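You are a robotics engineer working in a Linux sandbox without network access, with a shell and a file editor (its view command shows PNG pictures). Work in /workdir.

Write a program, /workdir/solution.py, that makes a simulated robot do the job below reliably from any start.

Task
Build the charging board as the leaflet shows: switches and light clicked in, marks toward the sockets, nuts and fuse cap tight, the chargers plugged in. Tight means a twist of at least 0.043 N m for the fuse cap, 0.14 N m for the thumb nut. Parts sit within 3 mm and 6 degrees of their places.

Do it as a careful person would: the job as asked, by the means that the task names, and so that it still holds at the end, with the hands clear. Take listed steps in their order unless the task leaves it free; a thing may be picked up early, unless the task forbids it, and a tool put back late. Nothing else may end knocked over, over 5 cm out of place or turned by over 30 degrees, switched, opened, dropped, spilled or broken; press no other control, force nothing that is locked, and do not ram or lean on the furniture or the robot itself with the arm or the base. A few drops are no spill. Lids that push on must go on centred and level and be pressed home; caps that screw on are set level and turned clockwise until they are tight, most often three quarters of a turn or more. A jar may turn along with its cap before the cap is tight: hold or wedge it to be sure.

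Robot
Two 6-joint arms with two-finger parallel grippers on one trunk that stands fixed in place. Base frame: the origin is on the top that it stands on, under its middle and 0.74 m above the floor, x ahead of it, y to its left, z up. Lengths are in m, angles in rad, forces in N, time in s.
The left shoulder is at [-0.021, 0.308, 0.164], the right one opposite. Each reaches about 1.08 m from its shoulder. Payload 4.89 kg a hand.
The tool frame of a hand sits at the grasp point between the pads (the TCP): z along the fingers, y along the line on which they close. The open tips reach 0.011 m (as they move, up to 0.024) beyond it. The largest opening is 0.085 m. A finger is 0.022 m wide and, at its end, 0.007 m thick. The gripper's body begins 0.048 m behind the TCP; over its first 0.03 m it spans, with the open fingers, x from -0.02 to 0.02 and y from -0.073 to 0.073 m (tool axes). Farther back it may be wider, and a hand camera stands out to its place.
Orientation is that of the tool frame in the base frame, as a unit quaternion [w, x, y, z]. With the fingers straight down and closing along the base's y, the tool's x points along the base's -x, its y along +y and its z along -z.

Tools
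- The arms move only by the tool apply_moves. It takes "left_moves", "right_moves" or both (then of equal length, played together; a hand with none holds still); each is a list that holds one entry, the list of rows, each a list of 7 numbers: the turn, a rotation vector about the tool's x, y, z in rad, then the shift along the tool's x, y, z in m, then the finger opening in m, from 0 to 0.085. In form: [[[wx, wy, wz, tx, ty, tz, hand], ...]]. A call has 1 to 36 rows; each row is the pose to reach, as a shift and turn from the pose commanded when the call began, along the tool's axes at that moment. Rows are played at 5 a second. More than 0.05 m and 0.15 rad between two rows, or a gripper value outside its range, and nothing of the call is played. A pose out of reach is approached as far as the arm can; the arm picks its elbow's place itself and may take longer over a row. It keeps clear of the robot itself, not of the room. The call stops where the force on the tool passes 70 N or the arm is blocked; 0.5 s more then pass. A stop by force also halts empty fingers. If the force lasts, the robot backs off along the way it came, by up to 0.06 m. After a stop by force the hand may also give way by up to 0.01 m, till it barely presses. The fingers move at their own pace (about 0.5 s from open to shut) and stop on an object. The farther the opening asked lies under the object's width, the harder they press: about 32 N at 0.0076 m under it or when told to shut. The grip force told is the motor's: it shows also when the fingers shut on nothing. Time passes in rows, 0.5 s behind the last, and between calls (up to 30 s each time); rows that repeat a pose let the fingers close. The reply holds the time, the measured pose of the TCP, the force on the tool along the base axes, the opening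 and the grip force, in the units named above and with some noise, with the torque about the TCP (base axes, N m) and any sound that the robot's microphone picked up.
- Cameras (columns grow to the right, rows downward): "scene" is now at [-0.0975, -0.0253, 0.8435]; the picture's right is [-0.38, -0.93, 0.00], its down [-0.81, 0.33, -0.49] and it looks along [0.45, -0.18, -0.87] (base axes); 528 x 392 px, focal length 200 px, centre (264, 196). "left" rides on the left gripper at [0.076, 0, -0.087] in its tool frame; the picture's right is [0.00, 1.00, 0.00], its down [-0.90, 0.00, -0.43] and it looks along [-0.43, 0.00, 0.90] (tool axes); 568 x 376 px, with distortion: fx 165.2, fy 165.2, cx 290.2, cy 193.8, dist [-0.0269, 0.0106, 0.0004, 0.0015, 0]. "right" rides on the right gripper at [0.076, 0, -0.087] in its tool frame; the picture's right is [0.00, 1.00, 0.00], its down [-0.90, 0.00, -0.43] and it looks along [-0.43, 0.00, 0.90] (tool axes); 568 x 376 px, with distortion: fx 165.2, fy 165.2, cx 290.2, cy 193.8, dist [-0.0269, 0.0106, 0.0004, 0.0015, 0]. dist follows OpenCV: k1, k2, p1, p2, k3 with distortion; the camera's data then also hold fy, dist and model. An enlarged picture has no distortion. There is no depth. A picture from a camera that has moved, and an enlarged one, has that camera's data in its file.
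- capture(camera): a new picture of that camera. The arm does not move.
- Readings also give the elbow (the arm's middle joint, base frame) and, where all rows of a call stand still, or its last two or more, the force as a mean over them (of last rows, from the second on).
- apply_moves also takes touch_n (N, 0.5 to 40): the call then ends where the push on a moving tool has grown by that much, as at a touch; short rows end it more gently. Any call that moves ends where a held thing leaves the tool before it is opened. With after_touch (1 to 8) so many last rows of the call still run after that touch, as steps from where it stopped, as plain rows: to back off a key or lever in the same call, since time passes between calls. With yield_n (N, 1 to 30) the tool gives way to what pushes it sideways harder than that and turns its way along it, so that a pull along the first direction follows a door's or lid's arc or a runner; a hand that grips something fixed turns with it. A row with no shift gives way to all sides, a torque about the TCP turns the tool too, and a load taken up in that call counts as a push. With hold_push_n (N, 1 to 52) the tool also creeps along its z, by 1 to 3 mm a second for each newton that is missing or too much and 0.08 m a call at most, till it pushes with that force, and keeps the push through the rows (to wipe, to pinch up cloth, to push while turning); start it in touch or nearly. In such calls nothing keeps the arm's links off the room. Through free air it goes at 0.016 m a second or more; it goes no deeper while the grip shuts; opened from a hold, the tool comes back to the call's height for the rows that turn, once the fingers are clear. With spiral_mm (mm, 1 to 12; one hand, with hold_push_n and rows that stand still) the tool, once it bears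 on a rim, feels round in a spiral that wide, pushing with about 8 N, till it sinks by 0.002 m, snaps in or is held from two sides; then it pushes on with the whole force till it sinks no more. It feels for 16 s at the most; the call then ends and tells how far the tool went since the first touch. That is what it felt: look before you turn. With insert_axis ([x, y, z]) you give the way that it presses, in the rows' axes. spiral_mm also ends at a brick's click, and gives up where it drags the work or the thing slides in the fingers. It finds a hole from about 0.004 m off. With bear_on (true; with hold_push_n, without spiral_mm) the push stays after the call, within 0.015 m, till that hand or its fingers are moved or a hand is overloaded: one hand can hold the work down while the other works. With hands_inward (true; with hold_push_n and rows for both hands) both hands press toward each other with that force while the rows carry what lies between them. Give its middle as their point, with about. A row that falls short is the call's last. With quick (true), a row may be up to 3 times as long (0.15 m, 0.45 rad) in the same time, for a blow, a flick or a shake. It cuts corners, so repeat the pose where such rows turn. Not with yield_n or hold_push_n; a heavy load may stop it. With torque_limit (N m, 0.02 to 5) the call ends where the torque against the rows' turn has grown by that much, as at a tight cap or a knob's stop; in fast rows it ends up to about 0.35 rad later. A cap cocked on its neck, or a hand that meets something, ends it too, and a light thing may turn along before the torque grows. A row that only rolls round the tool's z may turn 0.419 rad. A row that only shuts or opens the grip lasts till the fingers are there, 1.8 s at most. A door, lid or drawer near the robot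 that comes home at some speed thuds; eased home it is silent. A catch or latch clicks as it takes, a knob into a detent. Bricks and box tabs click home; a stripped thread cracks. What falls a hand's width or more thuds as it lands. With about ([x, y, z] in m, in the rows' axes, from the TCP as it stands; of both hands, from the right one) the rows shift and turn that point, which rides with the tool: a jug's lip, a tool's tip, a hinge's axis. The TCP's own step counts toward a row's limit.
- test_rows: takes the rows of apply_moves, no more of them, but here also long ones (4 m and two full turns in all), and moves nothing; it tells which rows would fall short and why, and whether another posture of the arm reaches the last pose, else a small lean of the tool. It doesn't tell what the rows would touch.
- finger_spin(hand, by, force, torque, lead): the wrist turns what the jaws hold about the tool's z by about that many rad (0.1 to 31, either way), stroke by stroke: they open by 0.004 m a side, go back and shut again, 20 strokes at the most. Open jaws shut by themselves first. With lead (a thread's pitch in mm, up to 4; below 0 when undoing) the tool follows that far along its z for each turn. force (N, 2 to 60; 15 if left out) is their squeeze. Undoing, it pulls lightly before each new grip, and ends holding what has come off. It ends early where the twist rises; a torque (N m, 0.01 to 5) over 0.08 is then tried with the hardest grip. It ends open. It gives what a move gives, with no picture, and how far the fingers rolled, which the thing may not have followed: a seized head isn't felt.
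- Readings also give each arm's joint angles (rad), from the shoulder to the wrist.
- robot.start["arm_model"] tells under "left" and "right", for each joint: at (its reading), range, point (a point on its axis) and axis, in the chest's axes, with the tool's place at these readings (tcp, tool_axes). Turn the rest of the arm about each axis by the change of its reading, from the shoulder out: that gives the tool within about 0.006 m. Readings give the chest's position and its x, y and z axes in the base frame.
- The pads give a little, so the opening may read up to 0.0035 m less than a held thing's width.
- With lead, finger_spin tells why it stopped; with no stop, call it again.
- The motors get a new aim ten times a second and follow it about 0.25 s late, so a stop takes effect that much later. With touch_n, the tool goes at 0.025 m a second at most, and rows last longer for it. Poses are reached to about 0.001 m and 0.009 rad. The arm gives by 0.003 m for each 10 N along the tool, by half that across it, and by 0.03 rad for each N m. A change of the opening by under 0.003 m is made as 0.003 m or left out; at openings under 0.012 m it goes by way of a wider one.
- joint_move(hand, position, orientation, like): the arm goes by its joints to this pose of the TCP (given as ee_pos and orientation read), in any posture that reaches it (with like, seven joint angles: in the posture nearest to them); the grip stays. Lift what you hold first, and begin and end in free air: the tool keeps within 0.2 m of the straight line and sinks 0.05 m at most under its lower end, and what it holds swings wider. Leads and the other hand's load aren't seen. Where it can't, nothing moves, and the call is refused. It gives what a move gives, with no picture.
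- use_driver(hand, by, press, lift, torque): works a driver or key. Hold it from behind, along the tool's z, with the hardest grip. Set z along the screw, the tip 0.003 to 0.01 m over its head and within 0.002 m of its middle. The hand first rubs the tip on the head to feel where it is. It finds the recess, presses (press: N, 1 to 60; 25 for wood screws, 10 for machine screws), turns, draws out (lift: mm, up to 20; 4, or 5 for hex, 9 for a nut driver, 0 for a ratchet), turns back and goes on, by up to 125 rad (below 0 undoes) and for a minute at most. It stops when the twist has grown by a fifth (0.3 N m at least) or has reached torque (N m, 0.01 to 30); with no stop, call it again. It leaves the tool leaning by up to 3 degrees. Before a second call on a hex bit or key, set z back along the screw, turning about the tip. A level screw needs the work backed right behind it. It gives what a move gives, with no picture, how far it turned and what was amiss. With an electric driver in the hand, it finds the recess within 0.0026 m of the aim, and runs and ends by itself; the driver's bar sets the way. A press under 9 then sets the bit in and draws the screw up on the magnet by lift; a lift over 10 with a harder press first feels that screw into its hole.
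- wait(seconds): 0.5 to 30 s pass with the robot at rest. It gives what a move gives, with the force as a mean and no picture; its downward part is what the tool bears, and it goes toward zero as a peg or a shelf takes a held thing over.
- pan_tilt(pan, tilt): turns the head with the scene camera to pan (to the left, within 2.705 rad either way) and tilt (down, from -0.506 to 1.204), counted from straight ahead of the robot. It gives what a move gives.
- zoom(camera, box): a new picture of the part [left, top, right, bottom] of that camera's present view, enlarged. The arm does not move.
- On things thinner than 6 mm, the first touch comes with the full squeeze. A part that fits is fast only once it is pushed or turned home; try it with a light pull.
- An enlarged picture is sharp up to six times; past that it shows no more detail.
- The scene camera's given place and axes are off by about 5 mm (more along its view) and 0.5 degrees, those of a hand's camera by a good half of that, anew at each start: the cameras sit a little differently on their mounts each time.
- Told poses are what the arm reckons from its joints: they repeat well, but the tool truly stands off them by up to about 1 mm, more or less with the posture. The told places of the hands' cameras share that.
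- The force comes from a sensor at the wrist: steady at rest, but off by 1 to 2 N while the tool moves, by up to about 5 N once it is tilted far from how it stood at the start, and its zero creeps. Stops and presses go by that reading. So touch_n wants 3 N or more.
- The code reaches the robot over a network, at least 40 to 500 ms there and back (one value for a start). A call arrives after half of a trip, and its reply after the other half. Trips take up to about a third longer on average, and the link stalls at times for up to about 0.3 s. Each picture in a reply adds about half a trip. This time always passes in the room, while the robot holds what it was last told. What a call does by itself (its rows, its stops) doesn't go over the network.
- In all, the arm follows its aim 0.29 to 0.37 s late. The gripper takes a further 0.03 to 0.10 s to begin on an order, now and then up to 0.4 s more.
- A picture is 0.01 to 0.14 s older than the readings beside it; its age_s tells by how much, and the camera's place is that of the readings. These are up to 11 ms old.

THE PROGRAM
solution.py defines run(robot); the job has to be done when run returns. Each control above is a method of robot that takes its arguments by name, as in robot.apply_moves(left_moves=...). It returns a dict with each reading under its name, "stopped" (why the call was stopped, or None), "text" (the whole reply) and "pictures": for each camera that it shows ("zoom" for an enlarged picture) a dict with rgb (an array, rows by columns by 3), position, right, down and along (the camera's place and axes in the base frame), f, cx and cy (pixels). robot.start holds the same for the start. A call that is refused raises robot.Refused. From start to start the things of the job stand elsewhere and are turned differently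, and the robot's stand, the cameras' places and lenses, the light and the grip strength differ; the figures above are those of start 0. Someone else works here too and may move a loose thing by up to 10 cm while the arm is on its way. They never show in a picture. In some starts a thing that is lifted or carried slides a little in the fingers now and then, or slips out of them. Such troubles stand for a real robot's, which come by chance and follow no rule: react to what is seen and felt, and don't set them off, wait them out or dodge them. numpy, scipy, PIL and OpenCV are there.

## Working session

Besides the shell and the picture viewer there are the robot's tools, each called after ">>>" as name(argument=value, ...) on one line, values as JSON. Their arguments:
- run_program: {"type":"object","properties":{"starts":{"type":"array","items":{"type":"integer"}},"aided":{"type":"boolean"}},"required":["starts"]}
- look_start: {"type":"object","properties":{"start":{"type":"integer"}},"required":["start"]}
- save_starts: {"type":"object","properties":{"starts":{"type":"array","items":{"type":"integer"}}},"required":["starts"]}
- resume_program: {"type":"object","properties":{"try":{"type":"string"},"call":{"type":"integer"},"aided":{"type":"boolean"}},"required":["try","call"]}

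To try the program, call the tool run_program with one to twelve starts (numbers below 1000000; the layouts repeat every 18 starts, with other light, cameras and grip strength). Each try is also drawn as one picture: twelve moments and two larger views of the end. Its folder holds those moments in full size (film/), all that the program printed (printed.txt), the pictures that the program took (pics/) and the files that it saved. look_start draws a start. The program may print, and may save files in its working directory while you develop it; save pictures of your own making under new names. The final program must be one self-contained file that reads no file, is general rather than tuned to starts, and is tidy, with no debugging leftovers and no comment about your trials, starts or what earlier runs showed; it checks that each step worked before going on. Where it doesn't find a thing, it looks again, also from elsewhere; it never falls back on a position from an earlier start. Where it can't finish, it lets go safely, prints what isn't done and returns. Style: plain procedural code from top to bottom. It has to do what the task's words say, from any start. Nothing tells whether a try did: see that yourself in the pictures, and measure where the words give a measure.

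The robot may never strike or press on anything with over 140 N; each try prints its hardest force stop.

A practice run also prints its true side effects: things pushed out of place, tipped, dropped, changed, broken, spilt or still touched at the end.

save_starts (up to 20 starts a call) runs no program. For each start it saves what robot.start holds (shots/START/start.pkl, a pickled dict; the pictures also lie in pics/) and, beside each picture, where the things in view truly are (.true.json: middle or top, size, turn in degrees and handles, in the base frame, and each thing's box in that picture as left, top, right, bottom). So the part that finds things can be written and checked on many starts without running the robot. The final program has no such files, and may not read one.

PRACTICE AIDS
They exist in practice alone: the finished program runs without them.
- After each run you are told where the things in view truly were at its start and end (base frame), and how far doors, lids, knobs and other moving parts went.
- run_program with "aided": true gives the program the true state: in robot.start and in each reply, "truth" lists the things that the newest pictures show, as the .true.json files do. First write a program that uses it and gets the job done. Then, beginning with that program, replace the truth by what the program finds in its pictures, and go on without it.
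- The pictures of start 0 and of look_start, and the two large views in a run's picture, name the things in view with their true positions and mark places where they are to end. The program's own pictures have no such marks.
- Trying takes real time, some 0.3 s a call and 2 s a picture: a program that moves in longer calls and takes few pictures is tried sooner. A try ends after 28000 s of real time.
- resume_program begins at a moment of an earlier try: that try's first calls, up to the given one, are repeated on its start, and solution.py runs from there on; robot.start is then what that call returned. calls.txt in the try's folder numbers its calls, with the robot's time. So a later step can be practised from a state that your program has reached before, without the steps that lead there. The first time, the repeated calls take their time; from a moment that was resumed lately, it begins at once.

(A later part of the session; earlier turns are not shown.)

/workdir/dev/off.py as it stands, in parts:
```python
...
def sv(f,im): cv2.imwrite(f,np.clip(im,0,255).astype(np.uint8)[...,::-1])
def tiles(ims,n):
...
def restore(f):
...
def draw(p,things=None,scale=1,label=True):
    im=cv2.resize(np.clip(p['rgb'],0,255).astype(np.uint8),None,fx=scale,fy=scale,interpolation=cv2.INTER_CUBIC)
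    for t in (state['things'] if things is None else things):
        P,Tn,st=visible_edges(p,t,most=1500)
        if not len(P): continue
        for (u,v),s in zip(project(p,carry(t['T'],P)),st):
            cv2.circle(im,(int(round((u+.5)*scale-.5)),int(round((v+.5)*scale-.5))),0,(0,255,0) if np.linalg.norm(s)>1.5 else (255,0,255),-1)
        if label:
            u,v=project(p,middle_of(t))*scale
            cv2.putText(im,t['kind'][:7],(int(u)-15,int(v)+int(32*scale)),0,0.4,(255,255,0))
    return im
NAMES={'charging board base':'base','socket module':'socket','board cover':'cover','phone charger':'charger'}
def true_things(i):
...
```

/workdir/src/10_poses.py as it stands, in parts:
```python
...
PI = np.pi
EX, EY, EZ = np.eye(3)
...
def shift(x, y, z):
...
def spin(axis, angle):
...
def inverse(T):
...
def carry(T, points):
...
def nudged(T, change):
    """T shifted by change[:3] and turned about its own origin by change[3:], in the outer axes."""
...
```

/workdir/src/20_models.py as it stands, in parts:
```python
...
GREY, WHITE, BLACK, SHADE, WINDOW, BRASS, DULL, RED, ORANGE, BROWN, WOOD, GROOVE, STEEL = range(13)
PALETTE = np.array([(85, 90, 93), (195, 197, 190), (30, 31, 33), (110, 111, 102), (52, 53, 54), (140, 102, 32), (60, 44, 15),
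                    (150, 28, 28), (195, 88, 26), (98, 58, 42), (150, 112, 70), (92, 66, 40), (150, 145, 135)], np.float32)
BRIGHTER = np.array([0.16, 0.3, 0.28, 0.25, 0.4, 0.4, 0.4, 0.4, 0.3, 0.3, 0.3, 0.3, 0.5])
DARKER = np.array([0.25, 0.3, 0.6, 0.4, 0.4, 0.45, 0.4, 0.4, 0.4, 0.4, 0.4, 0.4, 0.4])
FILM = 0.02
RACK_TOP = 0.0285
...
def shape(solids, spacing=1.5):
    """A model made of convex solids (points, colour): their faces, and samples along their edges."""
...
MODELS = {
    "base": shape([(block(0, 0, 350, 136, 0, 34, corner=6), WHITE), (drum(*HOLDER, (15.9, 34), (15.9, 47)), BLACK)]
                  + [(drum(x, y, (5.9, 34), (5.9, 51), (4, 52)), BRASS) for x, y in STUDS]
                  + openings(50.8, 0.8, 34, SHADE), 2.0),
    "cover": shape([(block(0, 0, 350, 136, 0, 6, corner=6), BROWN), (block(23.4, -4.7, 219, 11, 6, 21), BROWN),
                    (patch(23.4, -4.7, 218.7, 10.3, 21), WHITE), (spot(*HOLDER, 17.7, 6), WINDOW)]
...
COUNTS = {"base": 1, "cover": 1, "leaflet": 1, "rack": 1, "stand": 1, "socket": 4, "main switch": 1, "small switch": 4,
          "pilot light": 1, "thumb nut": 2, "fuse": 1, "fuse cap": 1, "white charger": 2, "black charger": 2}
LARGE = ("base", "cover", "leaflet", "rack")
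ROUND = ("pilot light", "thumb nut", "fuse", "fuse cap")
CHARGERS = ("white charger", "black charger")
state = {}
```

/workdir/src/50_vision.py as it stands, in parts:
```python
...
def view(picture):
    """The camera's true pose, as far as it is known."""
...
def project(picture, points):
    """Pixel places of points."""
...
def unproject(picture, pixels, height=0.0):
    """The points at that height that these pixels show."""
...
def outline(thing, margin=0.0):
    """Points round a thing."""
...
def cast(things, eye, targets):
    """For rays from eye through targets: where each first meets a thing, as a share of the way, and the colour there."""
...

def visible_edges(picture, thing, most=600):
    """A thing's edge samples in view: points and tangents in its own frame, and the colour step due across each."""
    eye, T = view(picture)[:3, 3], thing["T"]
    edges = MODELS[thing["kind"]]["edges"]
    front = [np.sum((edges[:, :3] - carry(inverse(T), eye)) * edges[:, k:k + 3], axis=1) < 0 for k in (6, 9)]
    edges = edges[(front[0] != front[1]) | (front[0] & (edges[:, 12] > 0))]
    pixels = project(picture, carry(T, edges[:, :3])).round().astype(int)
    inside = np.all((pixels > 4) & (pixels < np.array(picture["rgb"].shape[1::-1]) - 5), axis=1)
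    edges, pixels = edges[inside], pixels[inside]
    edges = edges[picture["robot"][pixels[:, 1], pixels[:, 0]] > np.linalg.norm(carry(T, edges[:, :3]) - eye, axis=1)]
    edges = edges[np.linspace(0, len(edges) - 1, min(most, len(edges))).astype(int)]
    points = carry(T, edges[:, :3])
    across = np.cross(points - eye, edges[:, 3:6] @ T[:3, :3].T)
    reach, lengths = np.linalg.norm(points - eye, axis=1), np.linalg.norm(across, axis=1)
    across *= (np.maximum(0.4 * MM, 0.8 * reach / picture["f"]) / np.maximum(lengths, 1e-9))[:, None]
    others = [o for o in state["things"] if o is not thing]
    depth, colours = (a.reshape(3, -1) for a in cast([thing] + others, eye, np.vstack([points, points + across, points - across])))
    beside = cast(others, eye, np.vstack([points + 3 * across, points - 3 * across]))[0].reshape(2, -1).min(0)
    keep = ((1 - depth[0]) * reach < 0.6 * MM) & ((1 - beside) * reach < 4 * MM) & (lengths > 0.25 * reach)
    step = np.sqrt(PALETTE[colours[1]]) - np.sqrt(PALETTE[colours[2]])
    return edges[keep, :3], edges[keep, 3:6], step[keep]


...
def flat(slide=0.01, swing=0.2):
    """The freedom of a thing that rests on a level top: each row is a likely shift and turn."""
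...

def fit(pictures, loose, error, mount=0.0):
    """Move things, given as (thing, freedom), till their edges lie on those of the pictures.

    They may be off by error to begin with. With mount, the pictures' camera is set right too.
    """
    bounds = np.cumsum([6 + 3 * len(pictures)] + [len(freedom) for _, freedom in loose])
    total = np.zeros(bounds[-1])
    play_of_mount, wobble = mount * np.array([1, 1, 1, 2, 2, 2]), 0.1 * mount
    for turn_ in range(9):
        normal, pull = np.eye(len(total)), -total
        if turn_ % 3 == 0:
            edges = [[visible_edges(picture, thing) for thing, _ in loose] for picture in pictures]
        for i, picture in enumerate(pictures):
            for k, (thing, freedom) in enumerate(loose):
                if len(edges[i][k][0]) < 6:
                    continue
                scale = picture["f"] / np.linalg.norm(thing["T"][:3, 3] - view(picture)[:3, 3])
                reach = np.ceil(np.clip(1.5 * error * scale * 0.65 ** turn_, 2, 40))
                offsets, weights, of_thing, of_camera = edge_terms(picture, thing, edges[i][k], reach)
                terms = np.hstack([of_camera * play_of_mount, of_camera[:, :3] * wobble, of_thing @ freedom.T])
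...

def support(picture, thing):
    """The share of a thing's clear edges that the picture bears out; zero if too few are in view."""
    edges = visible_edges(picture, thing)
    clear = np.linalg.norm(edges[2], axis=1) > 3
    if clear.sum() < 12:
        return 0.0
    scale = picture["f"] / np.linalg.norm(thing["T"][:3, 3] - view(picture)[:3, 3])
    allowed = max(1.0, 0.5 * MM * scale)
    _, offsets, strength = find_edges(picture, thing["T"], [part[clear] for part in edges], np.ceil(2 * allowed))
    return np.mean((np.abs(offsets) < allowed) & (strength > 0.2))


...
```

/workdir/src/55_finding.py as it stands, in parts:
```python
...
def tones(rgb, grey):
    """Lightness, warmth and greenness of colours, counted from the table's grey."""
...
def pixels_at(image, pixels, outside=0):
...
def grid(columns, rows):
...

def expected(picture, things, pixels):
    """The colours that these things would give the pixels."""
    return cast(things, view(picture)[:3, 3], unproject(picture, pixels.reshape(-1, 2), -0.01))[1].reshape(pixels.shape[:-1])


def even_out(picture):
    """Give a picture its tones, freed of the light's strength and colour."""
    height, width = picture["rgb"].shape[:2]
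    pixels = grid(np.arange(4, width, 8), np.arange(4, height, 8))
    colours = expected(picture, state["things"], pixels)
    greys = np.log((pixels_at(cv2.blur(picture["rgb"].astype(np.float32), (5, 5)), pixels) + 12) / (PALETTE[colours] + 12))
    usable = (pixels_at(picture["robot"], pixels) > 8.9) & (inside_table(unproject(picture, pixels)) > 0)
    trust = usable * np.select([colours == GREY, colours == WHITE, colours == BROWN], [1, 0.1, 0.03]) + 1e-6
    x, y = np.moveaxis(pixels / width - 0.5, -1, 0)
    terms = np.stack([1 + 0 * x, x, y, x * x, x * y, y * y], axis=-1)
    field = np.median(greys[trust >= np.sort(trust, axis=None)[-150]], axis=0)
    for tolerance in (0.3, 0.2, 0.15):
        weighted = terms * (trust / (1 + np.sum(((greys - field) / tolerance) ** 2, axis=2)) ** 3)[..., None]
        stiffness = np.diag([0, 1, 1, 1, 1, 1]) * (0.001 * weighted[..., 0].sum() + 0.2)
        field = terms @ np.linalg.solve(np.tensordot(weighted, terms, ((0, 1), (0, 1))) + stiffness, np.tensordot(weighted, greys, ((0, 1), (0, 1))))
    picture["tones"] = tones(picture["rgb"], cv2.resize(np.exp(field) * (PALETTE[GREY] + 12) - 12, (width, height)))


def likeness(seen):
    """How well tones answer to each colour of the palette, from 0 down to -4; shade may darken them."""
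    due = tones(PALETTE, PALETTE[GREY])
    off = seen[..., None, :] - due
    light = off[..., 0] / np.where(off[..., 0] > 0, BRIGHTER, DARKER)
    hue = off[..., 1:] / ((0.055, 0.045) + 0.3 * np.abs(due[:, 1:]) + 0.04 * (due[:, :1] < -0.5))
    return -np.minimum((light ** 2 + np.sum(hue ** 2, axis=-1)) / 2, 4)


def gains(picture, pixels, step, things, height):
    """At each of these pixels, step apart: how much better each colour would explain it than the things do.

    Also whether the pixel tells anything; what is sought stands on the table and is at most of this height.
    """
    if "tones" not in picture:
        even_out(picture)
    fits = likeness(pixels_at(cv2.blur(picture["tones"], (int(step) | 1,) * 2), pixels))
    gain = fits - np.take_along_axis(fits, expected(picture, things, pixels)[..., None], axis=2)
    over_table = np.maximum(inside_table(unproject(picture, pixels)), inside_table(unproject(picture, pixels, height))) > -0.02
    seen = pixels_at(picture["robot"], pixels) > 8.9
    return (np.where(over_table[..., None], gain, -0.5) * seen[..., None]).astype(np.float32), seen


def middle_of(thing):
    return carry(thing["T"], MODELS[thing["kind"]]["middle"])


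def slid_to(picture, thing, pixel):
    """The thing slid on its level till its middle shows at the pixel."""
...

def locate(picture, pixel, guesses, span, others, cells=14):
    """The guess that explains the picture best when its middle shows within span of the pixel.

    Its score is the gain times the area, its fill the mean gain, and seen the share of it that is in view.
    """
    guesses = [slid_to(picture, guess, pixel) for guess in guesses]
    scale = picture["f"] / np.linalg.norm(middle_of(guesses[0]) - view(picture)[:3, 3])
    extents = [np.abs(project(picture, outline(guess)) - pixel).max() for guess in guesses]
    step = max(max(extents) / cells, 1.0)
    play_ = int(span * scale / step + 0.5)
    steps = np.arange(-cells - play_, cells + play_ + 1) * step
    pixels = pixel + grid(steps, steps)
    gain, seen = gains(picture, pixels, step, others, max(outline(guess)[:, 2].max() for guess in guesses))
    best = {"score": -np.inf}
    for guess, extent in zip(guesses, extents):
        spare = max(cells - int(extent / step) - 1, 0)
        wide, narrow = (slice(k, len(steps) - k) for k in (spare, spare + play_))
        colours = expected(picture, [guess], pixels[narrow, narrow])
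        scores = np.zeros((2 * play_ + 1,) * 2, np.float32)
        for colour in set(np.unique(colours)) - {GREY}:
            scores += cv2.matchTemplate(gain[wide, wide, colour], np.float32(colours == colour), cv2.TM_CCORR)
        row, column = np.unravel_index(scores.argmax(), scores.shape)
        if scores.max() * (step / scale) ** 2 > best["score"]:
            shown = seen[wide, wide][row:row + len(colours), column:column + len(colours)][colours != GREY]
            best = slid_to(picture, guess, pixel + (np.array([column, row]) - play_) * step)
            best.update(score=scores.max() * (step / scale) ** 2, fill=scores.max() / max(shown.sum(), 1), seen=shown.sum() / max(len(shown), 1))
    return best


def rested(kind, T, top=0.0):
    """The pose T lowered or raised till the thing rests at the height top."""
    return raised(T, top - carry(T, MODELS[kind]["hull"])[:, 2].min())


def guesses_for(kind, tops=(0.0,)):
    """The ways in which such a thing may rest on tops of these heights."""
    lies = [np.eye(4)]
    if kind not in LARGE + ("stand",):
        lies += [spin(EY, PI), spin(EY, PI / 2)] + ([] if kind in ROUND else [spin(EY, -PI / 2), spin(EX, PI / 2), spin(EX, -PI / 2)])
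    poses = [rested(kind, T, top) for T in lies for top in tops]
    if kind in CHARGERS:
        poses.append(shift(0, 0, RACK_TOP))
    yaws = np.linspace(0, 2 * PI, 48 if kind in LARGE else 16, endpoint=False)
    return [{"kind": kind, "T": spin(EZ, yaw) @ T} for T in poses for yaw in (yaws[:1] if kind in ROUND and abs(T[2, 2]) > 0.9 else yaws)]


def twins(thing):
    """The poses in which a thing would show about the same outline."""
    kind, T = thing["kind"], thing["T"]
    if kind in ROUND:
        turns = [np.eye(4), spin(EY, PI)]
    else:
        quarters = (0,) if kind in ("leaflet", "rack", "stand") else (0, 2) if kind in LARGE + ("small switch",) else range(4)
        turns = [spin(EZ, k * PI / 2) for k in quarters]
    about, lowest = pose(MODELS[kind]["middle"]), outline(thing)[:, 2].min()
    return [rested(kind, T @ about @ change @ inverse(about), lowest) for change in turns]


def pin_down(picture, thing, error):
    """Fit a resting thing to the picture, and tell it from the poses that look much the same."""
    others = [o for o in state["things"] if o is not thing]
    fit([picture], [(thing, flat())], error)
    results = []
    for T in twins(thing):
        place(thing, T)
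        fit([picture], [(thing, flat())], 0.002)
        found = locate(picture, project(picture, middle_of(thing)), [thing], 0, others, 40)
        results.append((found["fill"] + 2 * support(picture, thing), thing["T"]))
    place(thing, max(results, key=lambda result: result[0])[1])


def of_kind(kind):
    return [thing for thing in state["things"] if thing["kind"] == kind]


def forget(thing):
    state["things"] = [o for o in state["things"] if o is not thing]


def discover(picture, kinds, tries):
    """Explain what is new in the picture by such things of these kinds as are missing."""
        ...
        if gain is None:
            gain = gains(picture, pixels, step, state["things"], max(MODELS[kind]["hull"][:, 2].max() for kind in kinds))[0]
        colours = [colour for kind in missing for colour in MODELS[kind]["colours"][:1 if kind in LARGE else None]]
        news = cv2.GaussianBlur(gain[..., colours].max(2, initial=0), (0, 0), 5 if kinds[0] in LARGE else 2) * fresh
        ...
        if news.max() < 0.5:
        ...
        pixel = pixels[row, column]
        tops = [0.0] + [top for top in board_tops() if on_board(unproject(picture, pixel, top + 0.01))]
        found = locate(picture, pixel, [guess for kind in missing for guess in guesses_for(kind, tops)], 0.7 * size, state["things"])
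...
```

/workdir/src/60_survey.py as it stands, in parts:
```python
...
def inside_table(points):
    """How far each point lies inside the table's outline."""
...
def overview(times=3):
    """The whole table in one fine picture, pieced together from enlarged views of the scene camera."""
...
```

View /workdir/tmp/a.png

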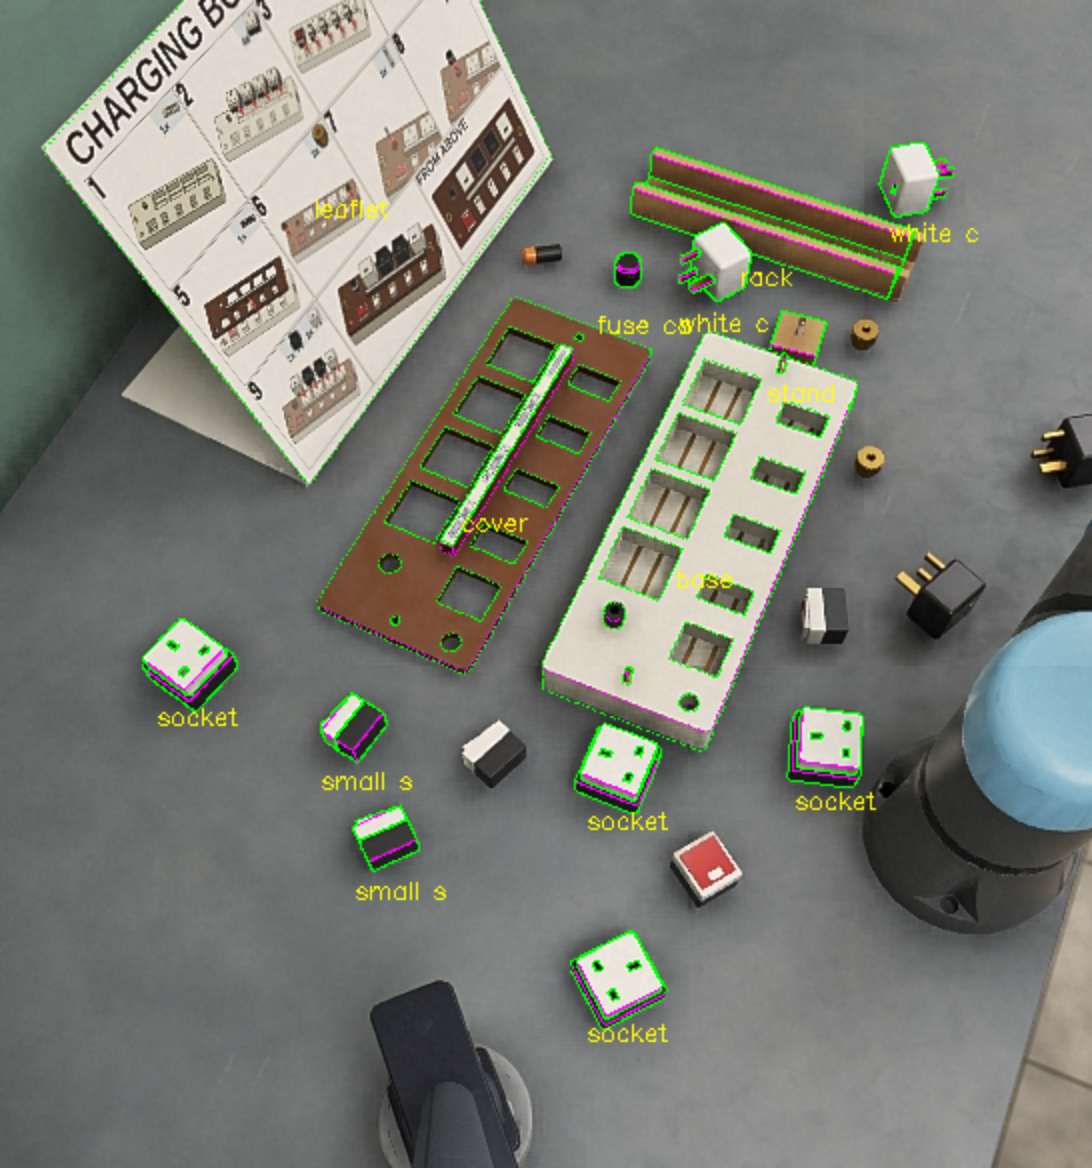

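```bash
cd /workdir; python - <<'E'
s=open('/workdir/src/55_finding.py').read()
a=s.index('def gains(');b=s.index('def middle_of')
s=s[:a]+'''def gains(picture, pixels, step, things, height):
    """At each of these pixels, step apart: how much better each colour would explain it than the things do.

    Also whether the pixel tells anything. What is sought stands on the table and is at most of this height.
    """
    if "tones" not in picture:
        even_out(picture)
    fits = likeness(pixels_at(cv2.blur(picture["tones"], (int(step) | 1,) * 2), pixels))
    colours, heights = expected(picture, things, pixels)
    gain = fits - np.take_along_axis(fits, colours[..., None], axis=2)
    gain *= np.where((colours != GREY)[..., None] & (gain > 0), 0.4, 1)
    over_table = np.maximum(inside_table(unproject(picture, pixels)), inside_table(unproject(picture, pixels, height))) > -0.01
    seen = (pixels_at(picture["robot"], pixels) > 8.9) & (heights < height + 0.02)
    return (np.where(over_table[..., None], gain, -0.5) * seen[..., None]).astype(np.float32), seen


'''+s[b:]
a=s.index('def expected(');b=s.index('def even_out')
s=s[:a]+'''def expected(picture, things, pixels):
    """The colours that these things would give the pixels, and the heights at which they would."""
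    eye = view(picture)[:3, 3]
    share, colours = cast(things, eye, unproject(picture, pixels.reshape(-1, 2)))
    return colours.reshape(pixels.shape[:-1]), eye[2] * (1 - np.minimum(share, 1)).reshape(pixels.shape[:-1])


'''+s[b:]
s=s.replace('colours = expected(picture, state["things"], pixels)\n','colours = expected(picture, state["things"], pixels)[0]\n').replace('pixels[narrow, narrow])\n','pixels[narrow, narrow])[0]\n')
open('/workdir/src/55_finding.py','w').write(s)
E
cat > tmp/t5.py <<'E'
exec(open('/workdir/dev/off.py').read())
from collections import defaultdict
S=defaultdict(list)
for f in sorted(glob.glob('/workdir/runs/010_*/overview.pkl')):
    d=restore(f); p=d['picture']
    m,s,a=cv2.minAreaRect(state['table']); state['table']=(shift(*m,0)@spin(EZ,np.radians(a)),np.array(s)/2)
    for k in ('leaflet','cover','base','rack'):
        p.pop('tones',None); discover(p,[k],3)
    p.pop('tones',None)
    discover(p,[k for k in COUNTS if k not in LARGE+('fuse',)],14)
    print(f,{k:COUNTS[k]-len(of_kind(k)) for k in COUNTS if len(of_kind(k))<COUNTS[k] and k!='fuse'})
    for t in state['things']:
        if support(p,t)<0.75: continue
        uv=project(p,outline(t)); lo=np.maximum(uv.min(0)-8,0).astype(int); hi=np.minimum(uv.max(0)+8,np.array(p['rgb'].shape[1::-1])-1).astype(int)
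        px=grid(np.arange(lo[0],hi[0]),np.arange(lo[1],hi[1])); c=expected(p,[t],px)[0]; T=p['tones'][lo[1]:hi[1],lo[0]:hi[0]]
        for k in np.unique(c):
            m=cv2.erode((c==k).astype(np.uint8),np.ones((3,3)))>0
            if k==GREY: m&=cv2.dilate((c!=GREY).astype(np.uint8),np.ones((11,11)))>0
            if m.sum()>3: S[(int(k),t['kind'])].append(T[m])
N='GREY, WHITE, BLACK, SHADE, WINDOW, BRASS, DULL, RED, ORANGE, BROWN, WOOD, GROOVE, STEEL'.split(', ')
for (k,kind),v in sorted(S.items()):
    a=np.vstack(v); q=np.percentile(a,[5,25,50,75,95],axis=0).round(2)
    print('%-7s%-14s'%(N[k],kind),len(v),tones(PALETTE[k],PALETTE[GREY]).round(2),'L',q[:,0],'W',q[::2,1],'G',q[::2,2])
E
python tmp/t5.py
```

```text
/workdir/runs/010_start0/overview.pkl {'main switch': 1, 'small switch': 1, 'pilot light': 1, 'thumb nut': 2, 'black charger': 2}
/workdir/runs/010_start11/overview.pkl {'pilot light': 1, 'thumb nut': 2}
/workdir/runs/010_start5/overview.pkl {'black charger': 2}
/workdir/runs/010_start7/overview.pkl {'pilot light': 1, 'thumb nut': 2, 'black charger': 1}
/workdir/runs/010_start8/overview.pkl {'pilot light': 1, 'thumb nut': 2}
/workdir/runs/010_start9/overview.pkl {'small switch': 3, 'thumb nut': 2, 'white charger': 1, 'black charger': 2}
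GREY   base           6 [0. 0. 0.] L [-0.84 -0.49 -0.32 -0.19  0.03] W [-0.01  0.01  0.05] G [-0.02 -0.    0.03]
GREY   black charger  3 [0. 0. 0.] L [-0.73 -0.52 -0.24 -0.1   0.01] W [-0.01  0.    0.24] G [-0.02 -0.    0.03]
GREY   cover          6 [0. 0. 0.] L [-0.46 -0.21 -0.12 -0.04  0.04] W [-0.01  0.01  0.03] G [-0.03 -0.01  0.01]
GREY   fuse cap       6 [0. 0. 0.] L [-0.45 -0.3  -0.16 -0.05  0.03] W [-0.01  0.    0.02] G [-0.02 -0.    0.02]
GREY   leaflet        6 [0. 0. 0.] L [-0.64 -0.18 -0.03  0.11  0.67] W [-0.03 -0.    0.07] G [-0.02  0.03  0.12]
GREY   main switch    5 [0. 0. 0.] L [-0.53 -0.29 -0.13 -0.04  0.02] W [-0.01  0.    0.35] G [-0.02 -0.    0.04]
GREY   pilot light    2 [0. 0. 0.] L [-0.6  -0.35 -0.2  -0.1  -0.  ] W [-0.01  0.01  0.02] G [-0.03 -0.    0.02]
GREY   rack           5 [0. 0. 0.] L [-0.77 -0.6  -0.41 -0.08  0.05] W [-0.01  0.01  0.31] G [-0.02 -0.    0.05]
GREY   small switch   17 [0. 0. 0.] L [-0.52 -0.29 -0.18 -0.1  -0.01] W [-0.01  0.    0.01] G [-0.02 -0.    0.01]
GREY   socket         22 [0. 0. 0.] L [-0.7  -0.37 -0.22 -0.13 -0.01] W [-0.01 -0.    0.01] G [-0.02 -0.    0.02]
GREY   stand          6 [0. 0. 0.] L [-0.63 -0.39 -0.21 -0.09  0.53] W [-0.01  0.01  0.06] G [-0.02 -0.    0.02]
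GREY   thumb nut      2 [0. 0. 0.] L [-0.58 -0.34 -0.17 -0.06  0.01] W [-0.01  0.    0.02] G [-0.02 -0.    0.02]
GREY   white charger  11 [0. 0. 0.] L [-0.72 -0.42 -0.17 -0.02  0.03] W [-0.01  0.    0.03] G [-0.02 -0.    0.02]
WHITE  base           6 [0.71 0.05 0.01] L [-0.06  0.52  0.56  0.59  0.62] W [0.04 0.06 0.08] G [-0.    0.01  0.03]
WHITE  cover          6 [0.71 0.05 0.01] L [0.05 0.39 0.55 0.67 0.72] W [-0.01  0.04  0.06] G [-0.05 -0.02  0.  ]
WHITE  leaflet        6 [0.71 0.05 0.01] L [-0.64  0.45  0.69  0.75  0.8 ] W [0.03 0.05 0.24] G [-0.07 -0.02  0.01]
WHITE  main switch    5 [0.71 0.05 0.01] L [-0.18  0.24  0.59  0.62  0.7 ] W [0.03 0.05 0.31] G [-0.03 -0.    0.07]
WHITE  small switch   17 [0.71 0.05 0.01] L [0.12 0.62 0.65 0.68 0.73] W [0.03 0.04 0.06] G [-0.02 -0.01  0.01]
WHITE  socket         22 [0.71 0.05 0.01] L [0.18 0.56 0.61 0.66 0.69] W [0.03 0.04 0.06] G [-0.02 -0.01  0.02]
WHITE  white charger  11 [0.71 0.05 0.01] L [-0.2   0.2   0.56  0.67  0.74] W [0.02 0.03 0.07] G [-0.02 -0.01  0.02]
BLACK  base           6 [-0.85  0.01 -0.02] L [-2.15 -1.07 -0.85 -0.7   0.43] W [0.02 0.05 0.11] G [-0.03  0.    0.06]
BLACK  black charger  3 [-0.85  0.01 -0.02] L [-1.53 -1.32 -0.99 -0.76 -0.49] W [0.   0.03 0.08] G [-0.04 -0.01  0.03]
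BLACK  cover          4 [-0.85  0.01 -0.02] L [-2.01 -1.79 -1.47 -1.29 -0.89] W [0.18 0.42 0.57] G [-0.41 -0.07  0.03]
BLACK  fuse cap       6 [-0.85  0.01 -0.02] L [-1.78 -1.5  -0.87 -0.7  -0.54] W [-0.01  0.03  0.06] G [-0.04 -0.    0.04]
BLACK  main switch    4 [-0.85  0.01 -0.02] L [-1.57 -1.35 -0.86 -0.69 -0.32] W [-0.01  0.02  0.12] G [-0.05 -0.01  0.04]
BLACK  pilot light    2 [-0.85  0.01 -0.02] L [-1.54 -1.18 -1.02 -0.89 -0.58] W [0.02 0.04 0.09] G [-0.04 -0.01  0.03]
BLACK  small switch   17 [-0.85  0.01 -0.02] L [-1.16 -0.64 -0.6  -0.55 -0.33] W [0.   0.02 0.04] G [-0.04 -0.01  0.01]
BLACK  socket         22 [-0.85  0.01 -0.02] L [-1.7  -1.36 -1.13 -0.96 -0.69] W [-0.02  0.02  0.06] G [-0.05 -0.    0.05]
SHADE  base           6 [0.17 0.07 0.03] L [-0.69 -0.33 -0.1   0.22  0.44] W [0.07 0.09 0.39] G [0.01 0.03 0.12]
WINDOW cover          6 [-0.44  0.02 -0.01] L [-1.4  -0.4  -0.22 -0.11 -0.01] W [-0.01  0.01  0.27] G [-0.06 -0.01  0.  ]
BRASS  base           6 [-0.1   0.66  0.32] L [-1.26 -0.55 -0.31  0.14  0.58] W [0.13 0.4  0.83] G [0.02 0.14 0.44]
BRASS  black charger  3 [-0.1   0.66  0.32] L [-1.68 -1.15 -0.58 -0.31  0.05] W [0.28 0.47 0.71] G [0.04 0.15 0.3 ]
BRASS  thumb nut      2 [-0.1   0.66  0.32] L [-2.04 -0.31  0.15  0.22  0.36] W [0.27 0.43 0.61] G [-0.2   0.19  0.24]
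BRASS  white charger  11 [-0.1   0.66  0.32] L [-1.35 -0.61 -0.35 -0.01  0.4 ] W [0.26 0.43 0.72] G [0.07 0.16 0.34]
DULL   thumb nut      2 [-0.75  0.53  0.23] L [-1.44 -1.22 -1.04 -0.05  0.33] W [0.31 0.43 0.67] G [0.09 0.18 0.32]
RED    main switch    3 [-0.46  0.74 -0.71] L [-0.38 -0.34 -0.28 -0.24 -0.22] W [0.52 0.62 0.65] G [-0.54 -0.5  -0.43]
ORANGE pilot light    2 [-0.09  0.89  0.11] L [-0.35 -0.18 -0.09 -0.02  0.12] W [0.57 0.72 0.79] G [0.04 0.13 0.19]
BROWN  cover          6 [-0.31  0.4  -0.11] L [-0.64 -0.36 -0.31 -0.27 -0.21] W [0.32 0.36 0.41] G [-0.08 -0.05 -0.03]
WOOD   rack           5 [0.15 0.38 0.06] L [-0.86 -0.67 -0.49  0.19  0.31] W [0.06 0.34 0.44] G [-0.    0.06  0.1 ]
WOOD   stand          6 [0.15 0.38 0.06] L [-0.91 -0.01  0.09  0.14  0.22] W [0.22 0.31 0.41] G [0.02 0.05 0.09]
GROOVE rack           5 [-0.3   0.39  0.05] L [-0.73 -0.51 -0.39 -0.31  0.63] W [0.03 0.31 0.36] G [-0.01  0.04  0.07]
```

```bash
cd /workdir; python - <<'E'
import numpy as np
T=[(0,0,0),(.66,.045,0),(-.9,.025,-.005),(0,.09,.03),(-.35,.01,-.01),(-.05,.47,.18),(-.8,.43,.17),(-.3,.63,-.5),(-.1,.72,.13),(-.33,.36,-.05),(.12,.33,.06),(-.42,.31,.04),(.3,.06,.01)]
P=[tuple(int(round(v)) for v in np.array([97,102,105])*np.exp([L+W-G/3,L+2*G/3,L-W-G/3])-12) for L,W,G in T]
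s=open('/workdir/src/20_models.py').read()
a=s.index('PALETTE = ');b=s.index('FILM =')
s=s[:a]+'PALETTE = np.array(['+', '.join(map(str,P[:7]))+',\n                    '+', '.join(map(str,P[7:]))+'''], np.float32)
DARKEST = np.array([-0.08, 0.5, -2.5, -0.5, -0.7, -0.7, -1.5, -0.6, -0.4, -0.6, -0.6, -0.75, -0.2], np.float32)
LIGHTEST = np.array([0.06, 0.95, -0.62, 0.35, 0.0, 0.45, -0.3, -0.1, 0.15, -0.1, 0.35, -0.25, 0.9], np.float32)
'''+s[b:]
open('/workdir/src/20_models.py','w').write(s)
print(P)
s=open('/workdir/src/55_finding.py').read()
a=s.index('def likeness');b=s.index('def gains')
s=s[:a]+'''def likeness(seen):
    """How well tones answer to each colour of the palette, from 0 down to -4; shade may darken them."""
    hues, light = tones(PALETTE, PALETTE[GREY])[:, 1:], seen[..., :1]
    off = (seen[..., None, 1:] - hues) / (0.03 + 0.25 * np.abs(hues) + 0.03 * np.clip(-light, 0, 2)[..., None])
    return -np.minimum(np.maximum(DARKEST - light, 0) / 0.28 + (np.maximum(light - LIGHTEST, 0) / 0.17) ** 2
                       + np.sum(off ** 2, axis=-1) / 2, 4)


'''+s[b:]
a=s.index('def locate');b=s.index('    guesses = [slid_to')
s=s[:a]+'''def locate(picture, pixel, guesses, span, others, cells=14):
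    """The guesses, each slid to where it explains the picture best within span of the pixel; the best comes first.

    A guess's score is the gain times the area, its fill the mean gain, and seen the share of it that is in view.
    """
'''+s[b:]
a=s.index('    best = {"score"');b=s.index('def rested')
s=s[:a]+'''    results = []
    for guess, extent in zip(guesses, extents):
        spare = max(cells - int(extent / step) - 1, 0)
        wide, narrow = (slice(k, len(steps) - k) for k in (spare, spare + play_))
        colours = expected(picture, [guess], pixels[narrow, narrow])[0]
        scores = np.zeros((2 * play_ + 1,) * 2, np.float32)
        for colour in set(np.unique(colours)) - {GREY}:
            scores += cv2.matchTemplate(gain[wide, wide, colour], np.float32(colours == colour), cv2.TM_CCORR)
        row, column = np.unravel_index(scores.argmax(), scores.shape)
        shown = seen[wide, wide][row:row + len(colours), column:column + len(colours)][colours != GREY]
        results.append(dict(slid_to(picture, guess, pixel + (np.array([column, row]) - play_) * step), score=scores.max() * (step / scale) ** 2,
                            fill=scores.max() / max(shown.sum(), 1), seen=shown.sum() / max(len(shown), 1)))
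    return sorted(results, key=lambda result: -result["score"])


'''+s[b:]
a=s.index('def guesses_for');b=s.index('def twins')
s=s[:a]+'''def guesses_for(kind, top=0.0):
    """The ways in which such a thing may rest on a top of this height."""
    lies = [np.eye(4)]
    if kind not in LARGE + ("stand",):
        lies += [spin(EY, PI), spin(EY, PI / 2)] + ([] if kind in ROUND else [spin(EX, PI / 2)])
    poses = [rested(kind, T, top) for T in lies]
    if kind in CHARGERS and top == RACK_TOP:
        poses[0] = shift(0, 0, top)
    yaws = np.linspace(0, 2 * PI, 48 if kind in LARGE else 16, endpoint=False)
    return [{"kind": kind, "T": spin(EZ, yaw) @ T} for T in poses for yaw in (yaws[:1] if kind in ROUND and abs(T[2, 2]) > 0.9 else yaws)]


'''+s[b:]
a=s.index('def pin_down');b=s.index('def of_kind')
s=s[:a]+'''def pin_down(picture, guesses, error, others):
    """Fit each guess to the picture's edges, and give the one that the picture bears out best."""
    results = []
    for guess in guesses:
        guess = {"kind": guess["kind"], "T": guess["T"]}
        fit([picture], [(guess, flat())], error, others)
        guess.update(locate(picture, project(picture, middle_of(guess)), [guess], 0, others, 30)[0], support=support(picture, guess, others))
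        results.append(guess)
    return max(results, key=lambda result: result["score"] * (result["support"] + 0.01) ** 2)


def identify(picture, pixel, guesses, span, others):
    """What lies at the pixel, and how, if it is one of the guesses; else None."""
    short = {}
    for found in locate(picture, pixel, guesses, span, others):
        if found["fill"] > 0.4 and found["seen"] > 0.25:
            short.setdefault((found["kind"], round(found["T"][2, 2]), round(found["T"][2, 3] / 0.015)), found)
    finer = []
    for found in list(short.values())[:4]:
        radius = MODELS[found["kind"]]["radius"]
        near = [dict(found, T=nudged(found["T"], (0, 0, 0, 0, 0, yaw))) for yaw in np.linspace(-0.2, 0.2, 7)]
        finer.append(locate(picture, project(picture, middle_of(found)), near, 0.15 * radius, others, 20)[0])
    if not finer:
        return None
    found = pin_down(picture, finer, 0.08 * radius + 0.001, others)
    found = pin_down(picture, [dict(found, T=T) for T in twins(found)], 0.002, others)
    return found if found["fill"] > 0.6 and found["support"] > 0.55 else None


'''+s[b:]
a=s.index('        tops = [0.0] + ')
s=s[:a]+'''        guesses = [guess for top in tops_at(picture, pixel) for kind in missing for guess in guesses_for(kind, top)]
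        found = identify(picture, pixel, guesses, 0.7 * size, state["things"])
        if found:
            state["things"].append(found)
            gain = None
        else:
            patches = cv2.connectedComponents(np.uint8(news > 0.6 * news.max()))[1]
            fresh[cv2.dilate(np.uint8(patches == patches[row, column]), np.ones((7, 7))) > 0] = 0
            tries -= 1


def tops_at(picture, pixel):
    """The heights of the tops on which something may rest that shows at this pixel."""
    covered = any("on" in cover for cover in of_kind("cover"))
    tops = [0.0]
    for kind, top in (("base", 0.04 if covered else 0.034), ("rack", RACK_TOP), ("cover", 0.006)):
        for thing in of_kind(kind):
            point = carry(inverse(thing["T"]), unproject(picture, pixel, top + 0.015))
            if "on" not in thing and np.all(np.abs(point[:2]) < MODELS[kind]["hull"][:, :2].max(0) + 0.015):
                tops.append(top)
    return tops
'''
open('/workdir/src/55_finding.py','w').write(s)
s=open('/workdir/src/50_vision.py').read()
s=s.replace('def visible_edges(picture, thing, most=600):','def visible_edges(picture, thing, others, most=600):')
s=s.replace('others = [o for o in state["things"] if o is not thing]','others = [o for o in others if o is not thing]')
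s=s.replace('def fit(pictures, loose, error, mount=0.0):','def fit(pictures, loose, error, others, mount=0.0):').replace('visible_edges(picture, thing) for thing','visible_edges(picture, thing, others) for thing')
s=s.replace('def support(picture, thing):','def support(picture, thing, others):').replace('edges = visible_edges(picture, thing)\n','edges = visible_edges(picture, thing, others)\n')
open('/workdir/src/50_vision.py','w').write(s)
E
sed -i 's/visible_edges(p,t,most=1500)/visible_edges(p,t,state["things"],most=1500)/' dev/off.py
cat > tmp/t3.py <<'E'
exec(open('/workdir/dev/off.py').read())
ims=[]
_id=identify
def identify(picture,pixel,guesses,span,others):
    r=_id(picture,pixel,guesses,span,others)
    if r is None: rej.append(pixel)
    return r
for f in sys.argv[1:]:
    d=restore(f); p=d['picture']; rej=[]
    if not isinstance(state['table'],tuple):
        m,s,a=cv2.minAreaRect(state['table']); state['table']=(shift(*m,0)@spin(EZ,np.radians(a)),np.array(s)/2)
    t=time.time()
    for k in ('leaflet','cover','base','rack'):
        p.pop('tones',None); discover(p,[k],3)
    t1=time.time(); p.pop('tones',None)
    discover(p,[k for k in COUNTS if k not in LARGE+('fuse',)],12)
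    print(f,'%.1f %.1f'%(t1-t,time.time()-t1),'rej',len(rej),'missing',{k:COUNTS[k]-len(of_kind(k)) for k in COUNTS if len(of_kind(k))<COUNTS[k] and k!='fuse'})
    tr=true_things(int(f.split('_start')[1].split('/')[0]))
    for t in state['things']:
        c=[x for x in tr if NAMES.get(x['name'],x['name']) in t['kind']]
        x=min(c,key=lambda x:np.linalg.norm(x['centre']-middle_of(t))) if c else None
        R=t['T'][:3,:3]; yaw=np.degrees(np.arctan2(R[1,0],R[0,0]) if abs(R[2,2])>.9 else np.arctan2(-R[1,2],-R[0,2]))
        odd=t['support']<0.8 or t['fill']<1.2 or (x is not None and (np.linalg.norm(middle_of(t)-x['centre'])>0.025 or abs(np.degrees(np.arccos(R[2,2]))-x['tilt'])>5 or (x['tilt']==0 and t['kind'] not in ROUND and abs((yaw-x['yaw']+180)%360-180)>5)))
        if odd or len(sys.argv)<3: print('  %-14s'%t['kind'],middle_of(t),'up',R[2].round().astype(int),'score %.1f fill %.2f seen %.2f sup %.2f'%(t['score']*1e4,t['fill'],t['seen'],t['support']), '' if x is None else 'err %s dyaw %.0f'%(((middle_of(t)-x['centre'])*1e3).round(),(yaw-x['yaw']+180)%360-180))
    uv=np.vstack([project(p,outline(t)) for t in state['things'] if t['kind']!='leaflet']); lo=np.maximum(uv.min(0)-70,0).astype(int); hi=(uv.max(0)+70).astype(int)
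    im=draw(p)
    for q in rej: cv2.circle(im,(int(q[0]),int(q[1])),6,(255,0,0),2)
    ims.append(im[lo[1]:hi[1],lo[0]:hi[0]])
sv('/workdir/tmp/a.png',tiles(ims,3) if len(ims)>1 else cv2.resize(ims[0],None,fx=2,fy=2))
E
python tmp/t3.py runs/010_start*/overview.pkl
```

```text
[(85, 90, 93), (184, 185, 182), (29, 29, 30), (93, 92, 83), (57, 59, 62), (127, 97, 47), (51, 39, 17), (147, 42, 37), (161, 89, 32), (90, 59, 42), (137, 108, 71), (74, 57, 38), (127, 127, 121)]
runs/010_start0/overview.pkl 0.9 16.7 rej 12 missing {'black charger': 2}
  stand          [ 0.4878 -0.4848  0.0403] up [0 0 1] score 60.0 fill 3.03 seen 1.00 sup 0.58 
  fuse cap       [ 0.6342 -0.3961  0.0118] up [-1  0  0] score 24.7 fill 3.19 seen 1.00 sup 1.00 err [-13.  -2.   2.] dyaw 123
runs/010_start11/overview.pkl 1.1 15.3 rej 16 missing {'leaflet': 1, 'stand': 1, 'black charger': 2}
  cover          [ 0.4658 -0.1978  0.0105] up [0 0 1] score 1242.7 fill 2.86 seen 1.00 sup 0.77 err [12. -3. -0.] dyaw 1
  base           [ 0.3035 -0.276   0.026 ] up [0 0 1] score 1667.6 fill 3.51 seen 1.00 sup 0.79 err [ 9. -3.  0.] dyaw 0
  small switch   [-0.03    0.1162  0.011 ] up [1 0 0] score 41.4 fill 2.52 seen 1.00 sup 0.79 err [ 5. -4.  0.] dyaw 155
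  small switch   [-0.0521 -0.2097  0.011 ] up [1 0 0] score 13.6 fill 0.85 seen 1.00 sup 0.96 err [ 7. -6.  0.] dyaw 156
  thumb nut      [ 0.3752 -0.4978  0.0108] up [-1  0  0] score 15.9 fill 2.61 seen 1.00 sup 0.79 err [12. -6.  2.] dyaw 21
  fuse cap       [ 0.4255 -0.4822  0.0095] up [ 0  0 -1] score 21.9 fill 2.79 seen 1.00 sup 0.99 err [13. -5. -0.] dyaw -45
  thumb nut      [ 0.29   -0.4902  0.0108] up [-1  0  0] score 8.9 fill 2.13 seen 0.69 sup 0.88 err [11. -5.  2.] dyaw -157
runs/010_start5/overview.pkl 0.8 13.1 rej 12 missing {'stand': 1, 'black charger': 1}
  white charger  [ 0.3523 -0.5935  0.021 ] up [1 0 0] score 53.6 fill 1.63 seen 1.00 sup 0.66 
  white charger  [ 0.7833 -0.3706  0.0281] up [0 0 1] score 63.9 fill 1.85 seen 1.00 sup 0.74 
  thumb nut      [ 0.3059 -0.4426  0.0085] up [0 0 1] score 14.2 fill 2.81 seen 1.00 sup 0.79 err [-1.  6. -0.] dyaw 141
  fuse cap       [ 0.5916 -0.4662  0.0118] up [-1  0  0] score 24.0 fill 3.07 seen 1.00 sup 0.99 err [-3. 10.  2.] dyaw -17
  black charger  [ 0.5555 -0.7022  0.0281] up [0 0 1] score 30.7 fill 0.86 seen 1.00 sup 0.92 
runs/010_start7/overview.pkl 0.8 16.5 rej 12 missing {'stand': 1}
  leaflet        [0.5805 0.0043 0.1311] up [0 0 1] score 4031.3 fill 2.97 seen 0.99 sup 0.79 
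  black charger  [ 0.6579 -0.3905  0.022 ] up [ 0 -1  0] score 78.5 fill 2.26 seen 1.00 sup 0.59 
  white charger  [ 0.7801 -0.3421  0.0281] up [0 0 1] score 66.8 fill 1.95 seen 1.00 sup 0.78 
  fuse cap       [ 0.7371 -0.2898  0.0095] up [ 0  0 -1] score 25.8 fill 3.07 seen 1.00 sup 0.99 err [ 2. -5. -1.] dyaw -28
  black charger  [ 0.6012 -0.5992  0.0281] up [0 0 1] score 45.5 fill 1.16 seen 1.00 sup 0.88 
runs/010_start8/overview.pkl 0.8 16.7 rej 12 missing {'stand': 1}
  leaflet        [ 0.6373 -0.06    0.1311] up [0 0 1] score 4026.8 fill 2.96 seen 1.00 sup 0.80 
  white charger  [ 0.5741 -0.597   0.021 ] up [1 0 0] score 59.8 fill 1.59 seen 1.00 sup 0.60 
  fuse cap       [ 0.7063 -0.4227  0.0118] up [-1  0  0] score 25.5 fill 3.05 seen 1.00 sup 1.00 err [-3. 10.  2.] dyaw -140
  black charger  [ 0.1044 -0.3671  0.0281] up [ 0  0 -1] score 12.5 fill 1.68 seen 0.29 sup 0.61 
runs/010_start9/overview.pkl 0.9 17.9 rej 12 missing {'stand': 1, 'socket': 1, 'main switch': 1, 'black charger': 1}
  leaflet        [0.616  0.0371 0.1311] up [0 0 1] score 3679.3 fill 2.76 seen 0.99 sup 0.74 
  rack           [0.1738 0.0598 0.0142] up [0 0 1] score 487.8 fill 3.25 seen 1.00 sup 0.64 
  fuse cap       [0.1715 0.2987 0.0095] up [ 0  0 -1] score 18.2 fill 2.98 seen 1.00 sup 1.00 err [ 0. -1. -1.] dyaw -54
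```

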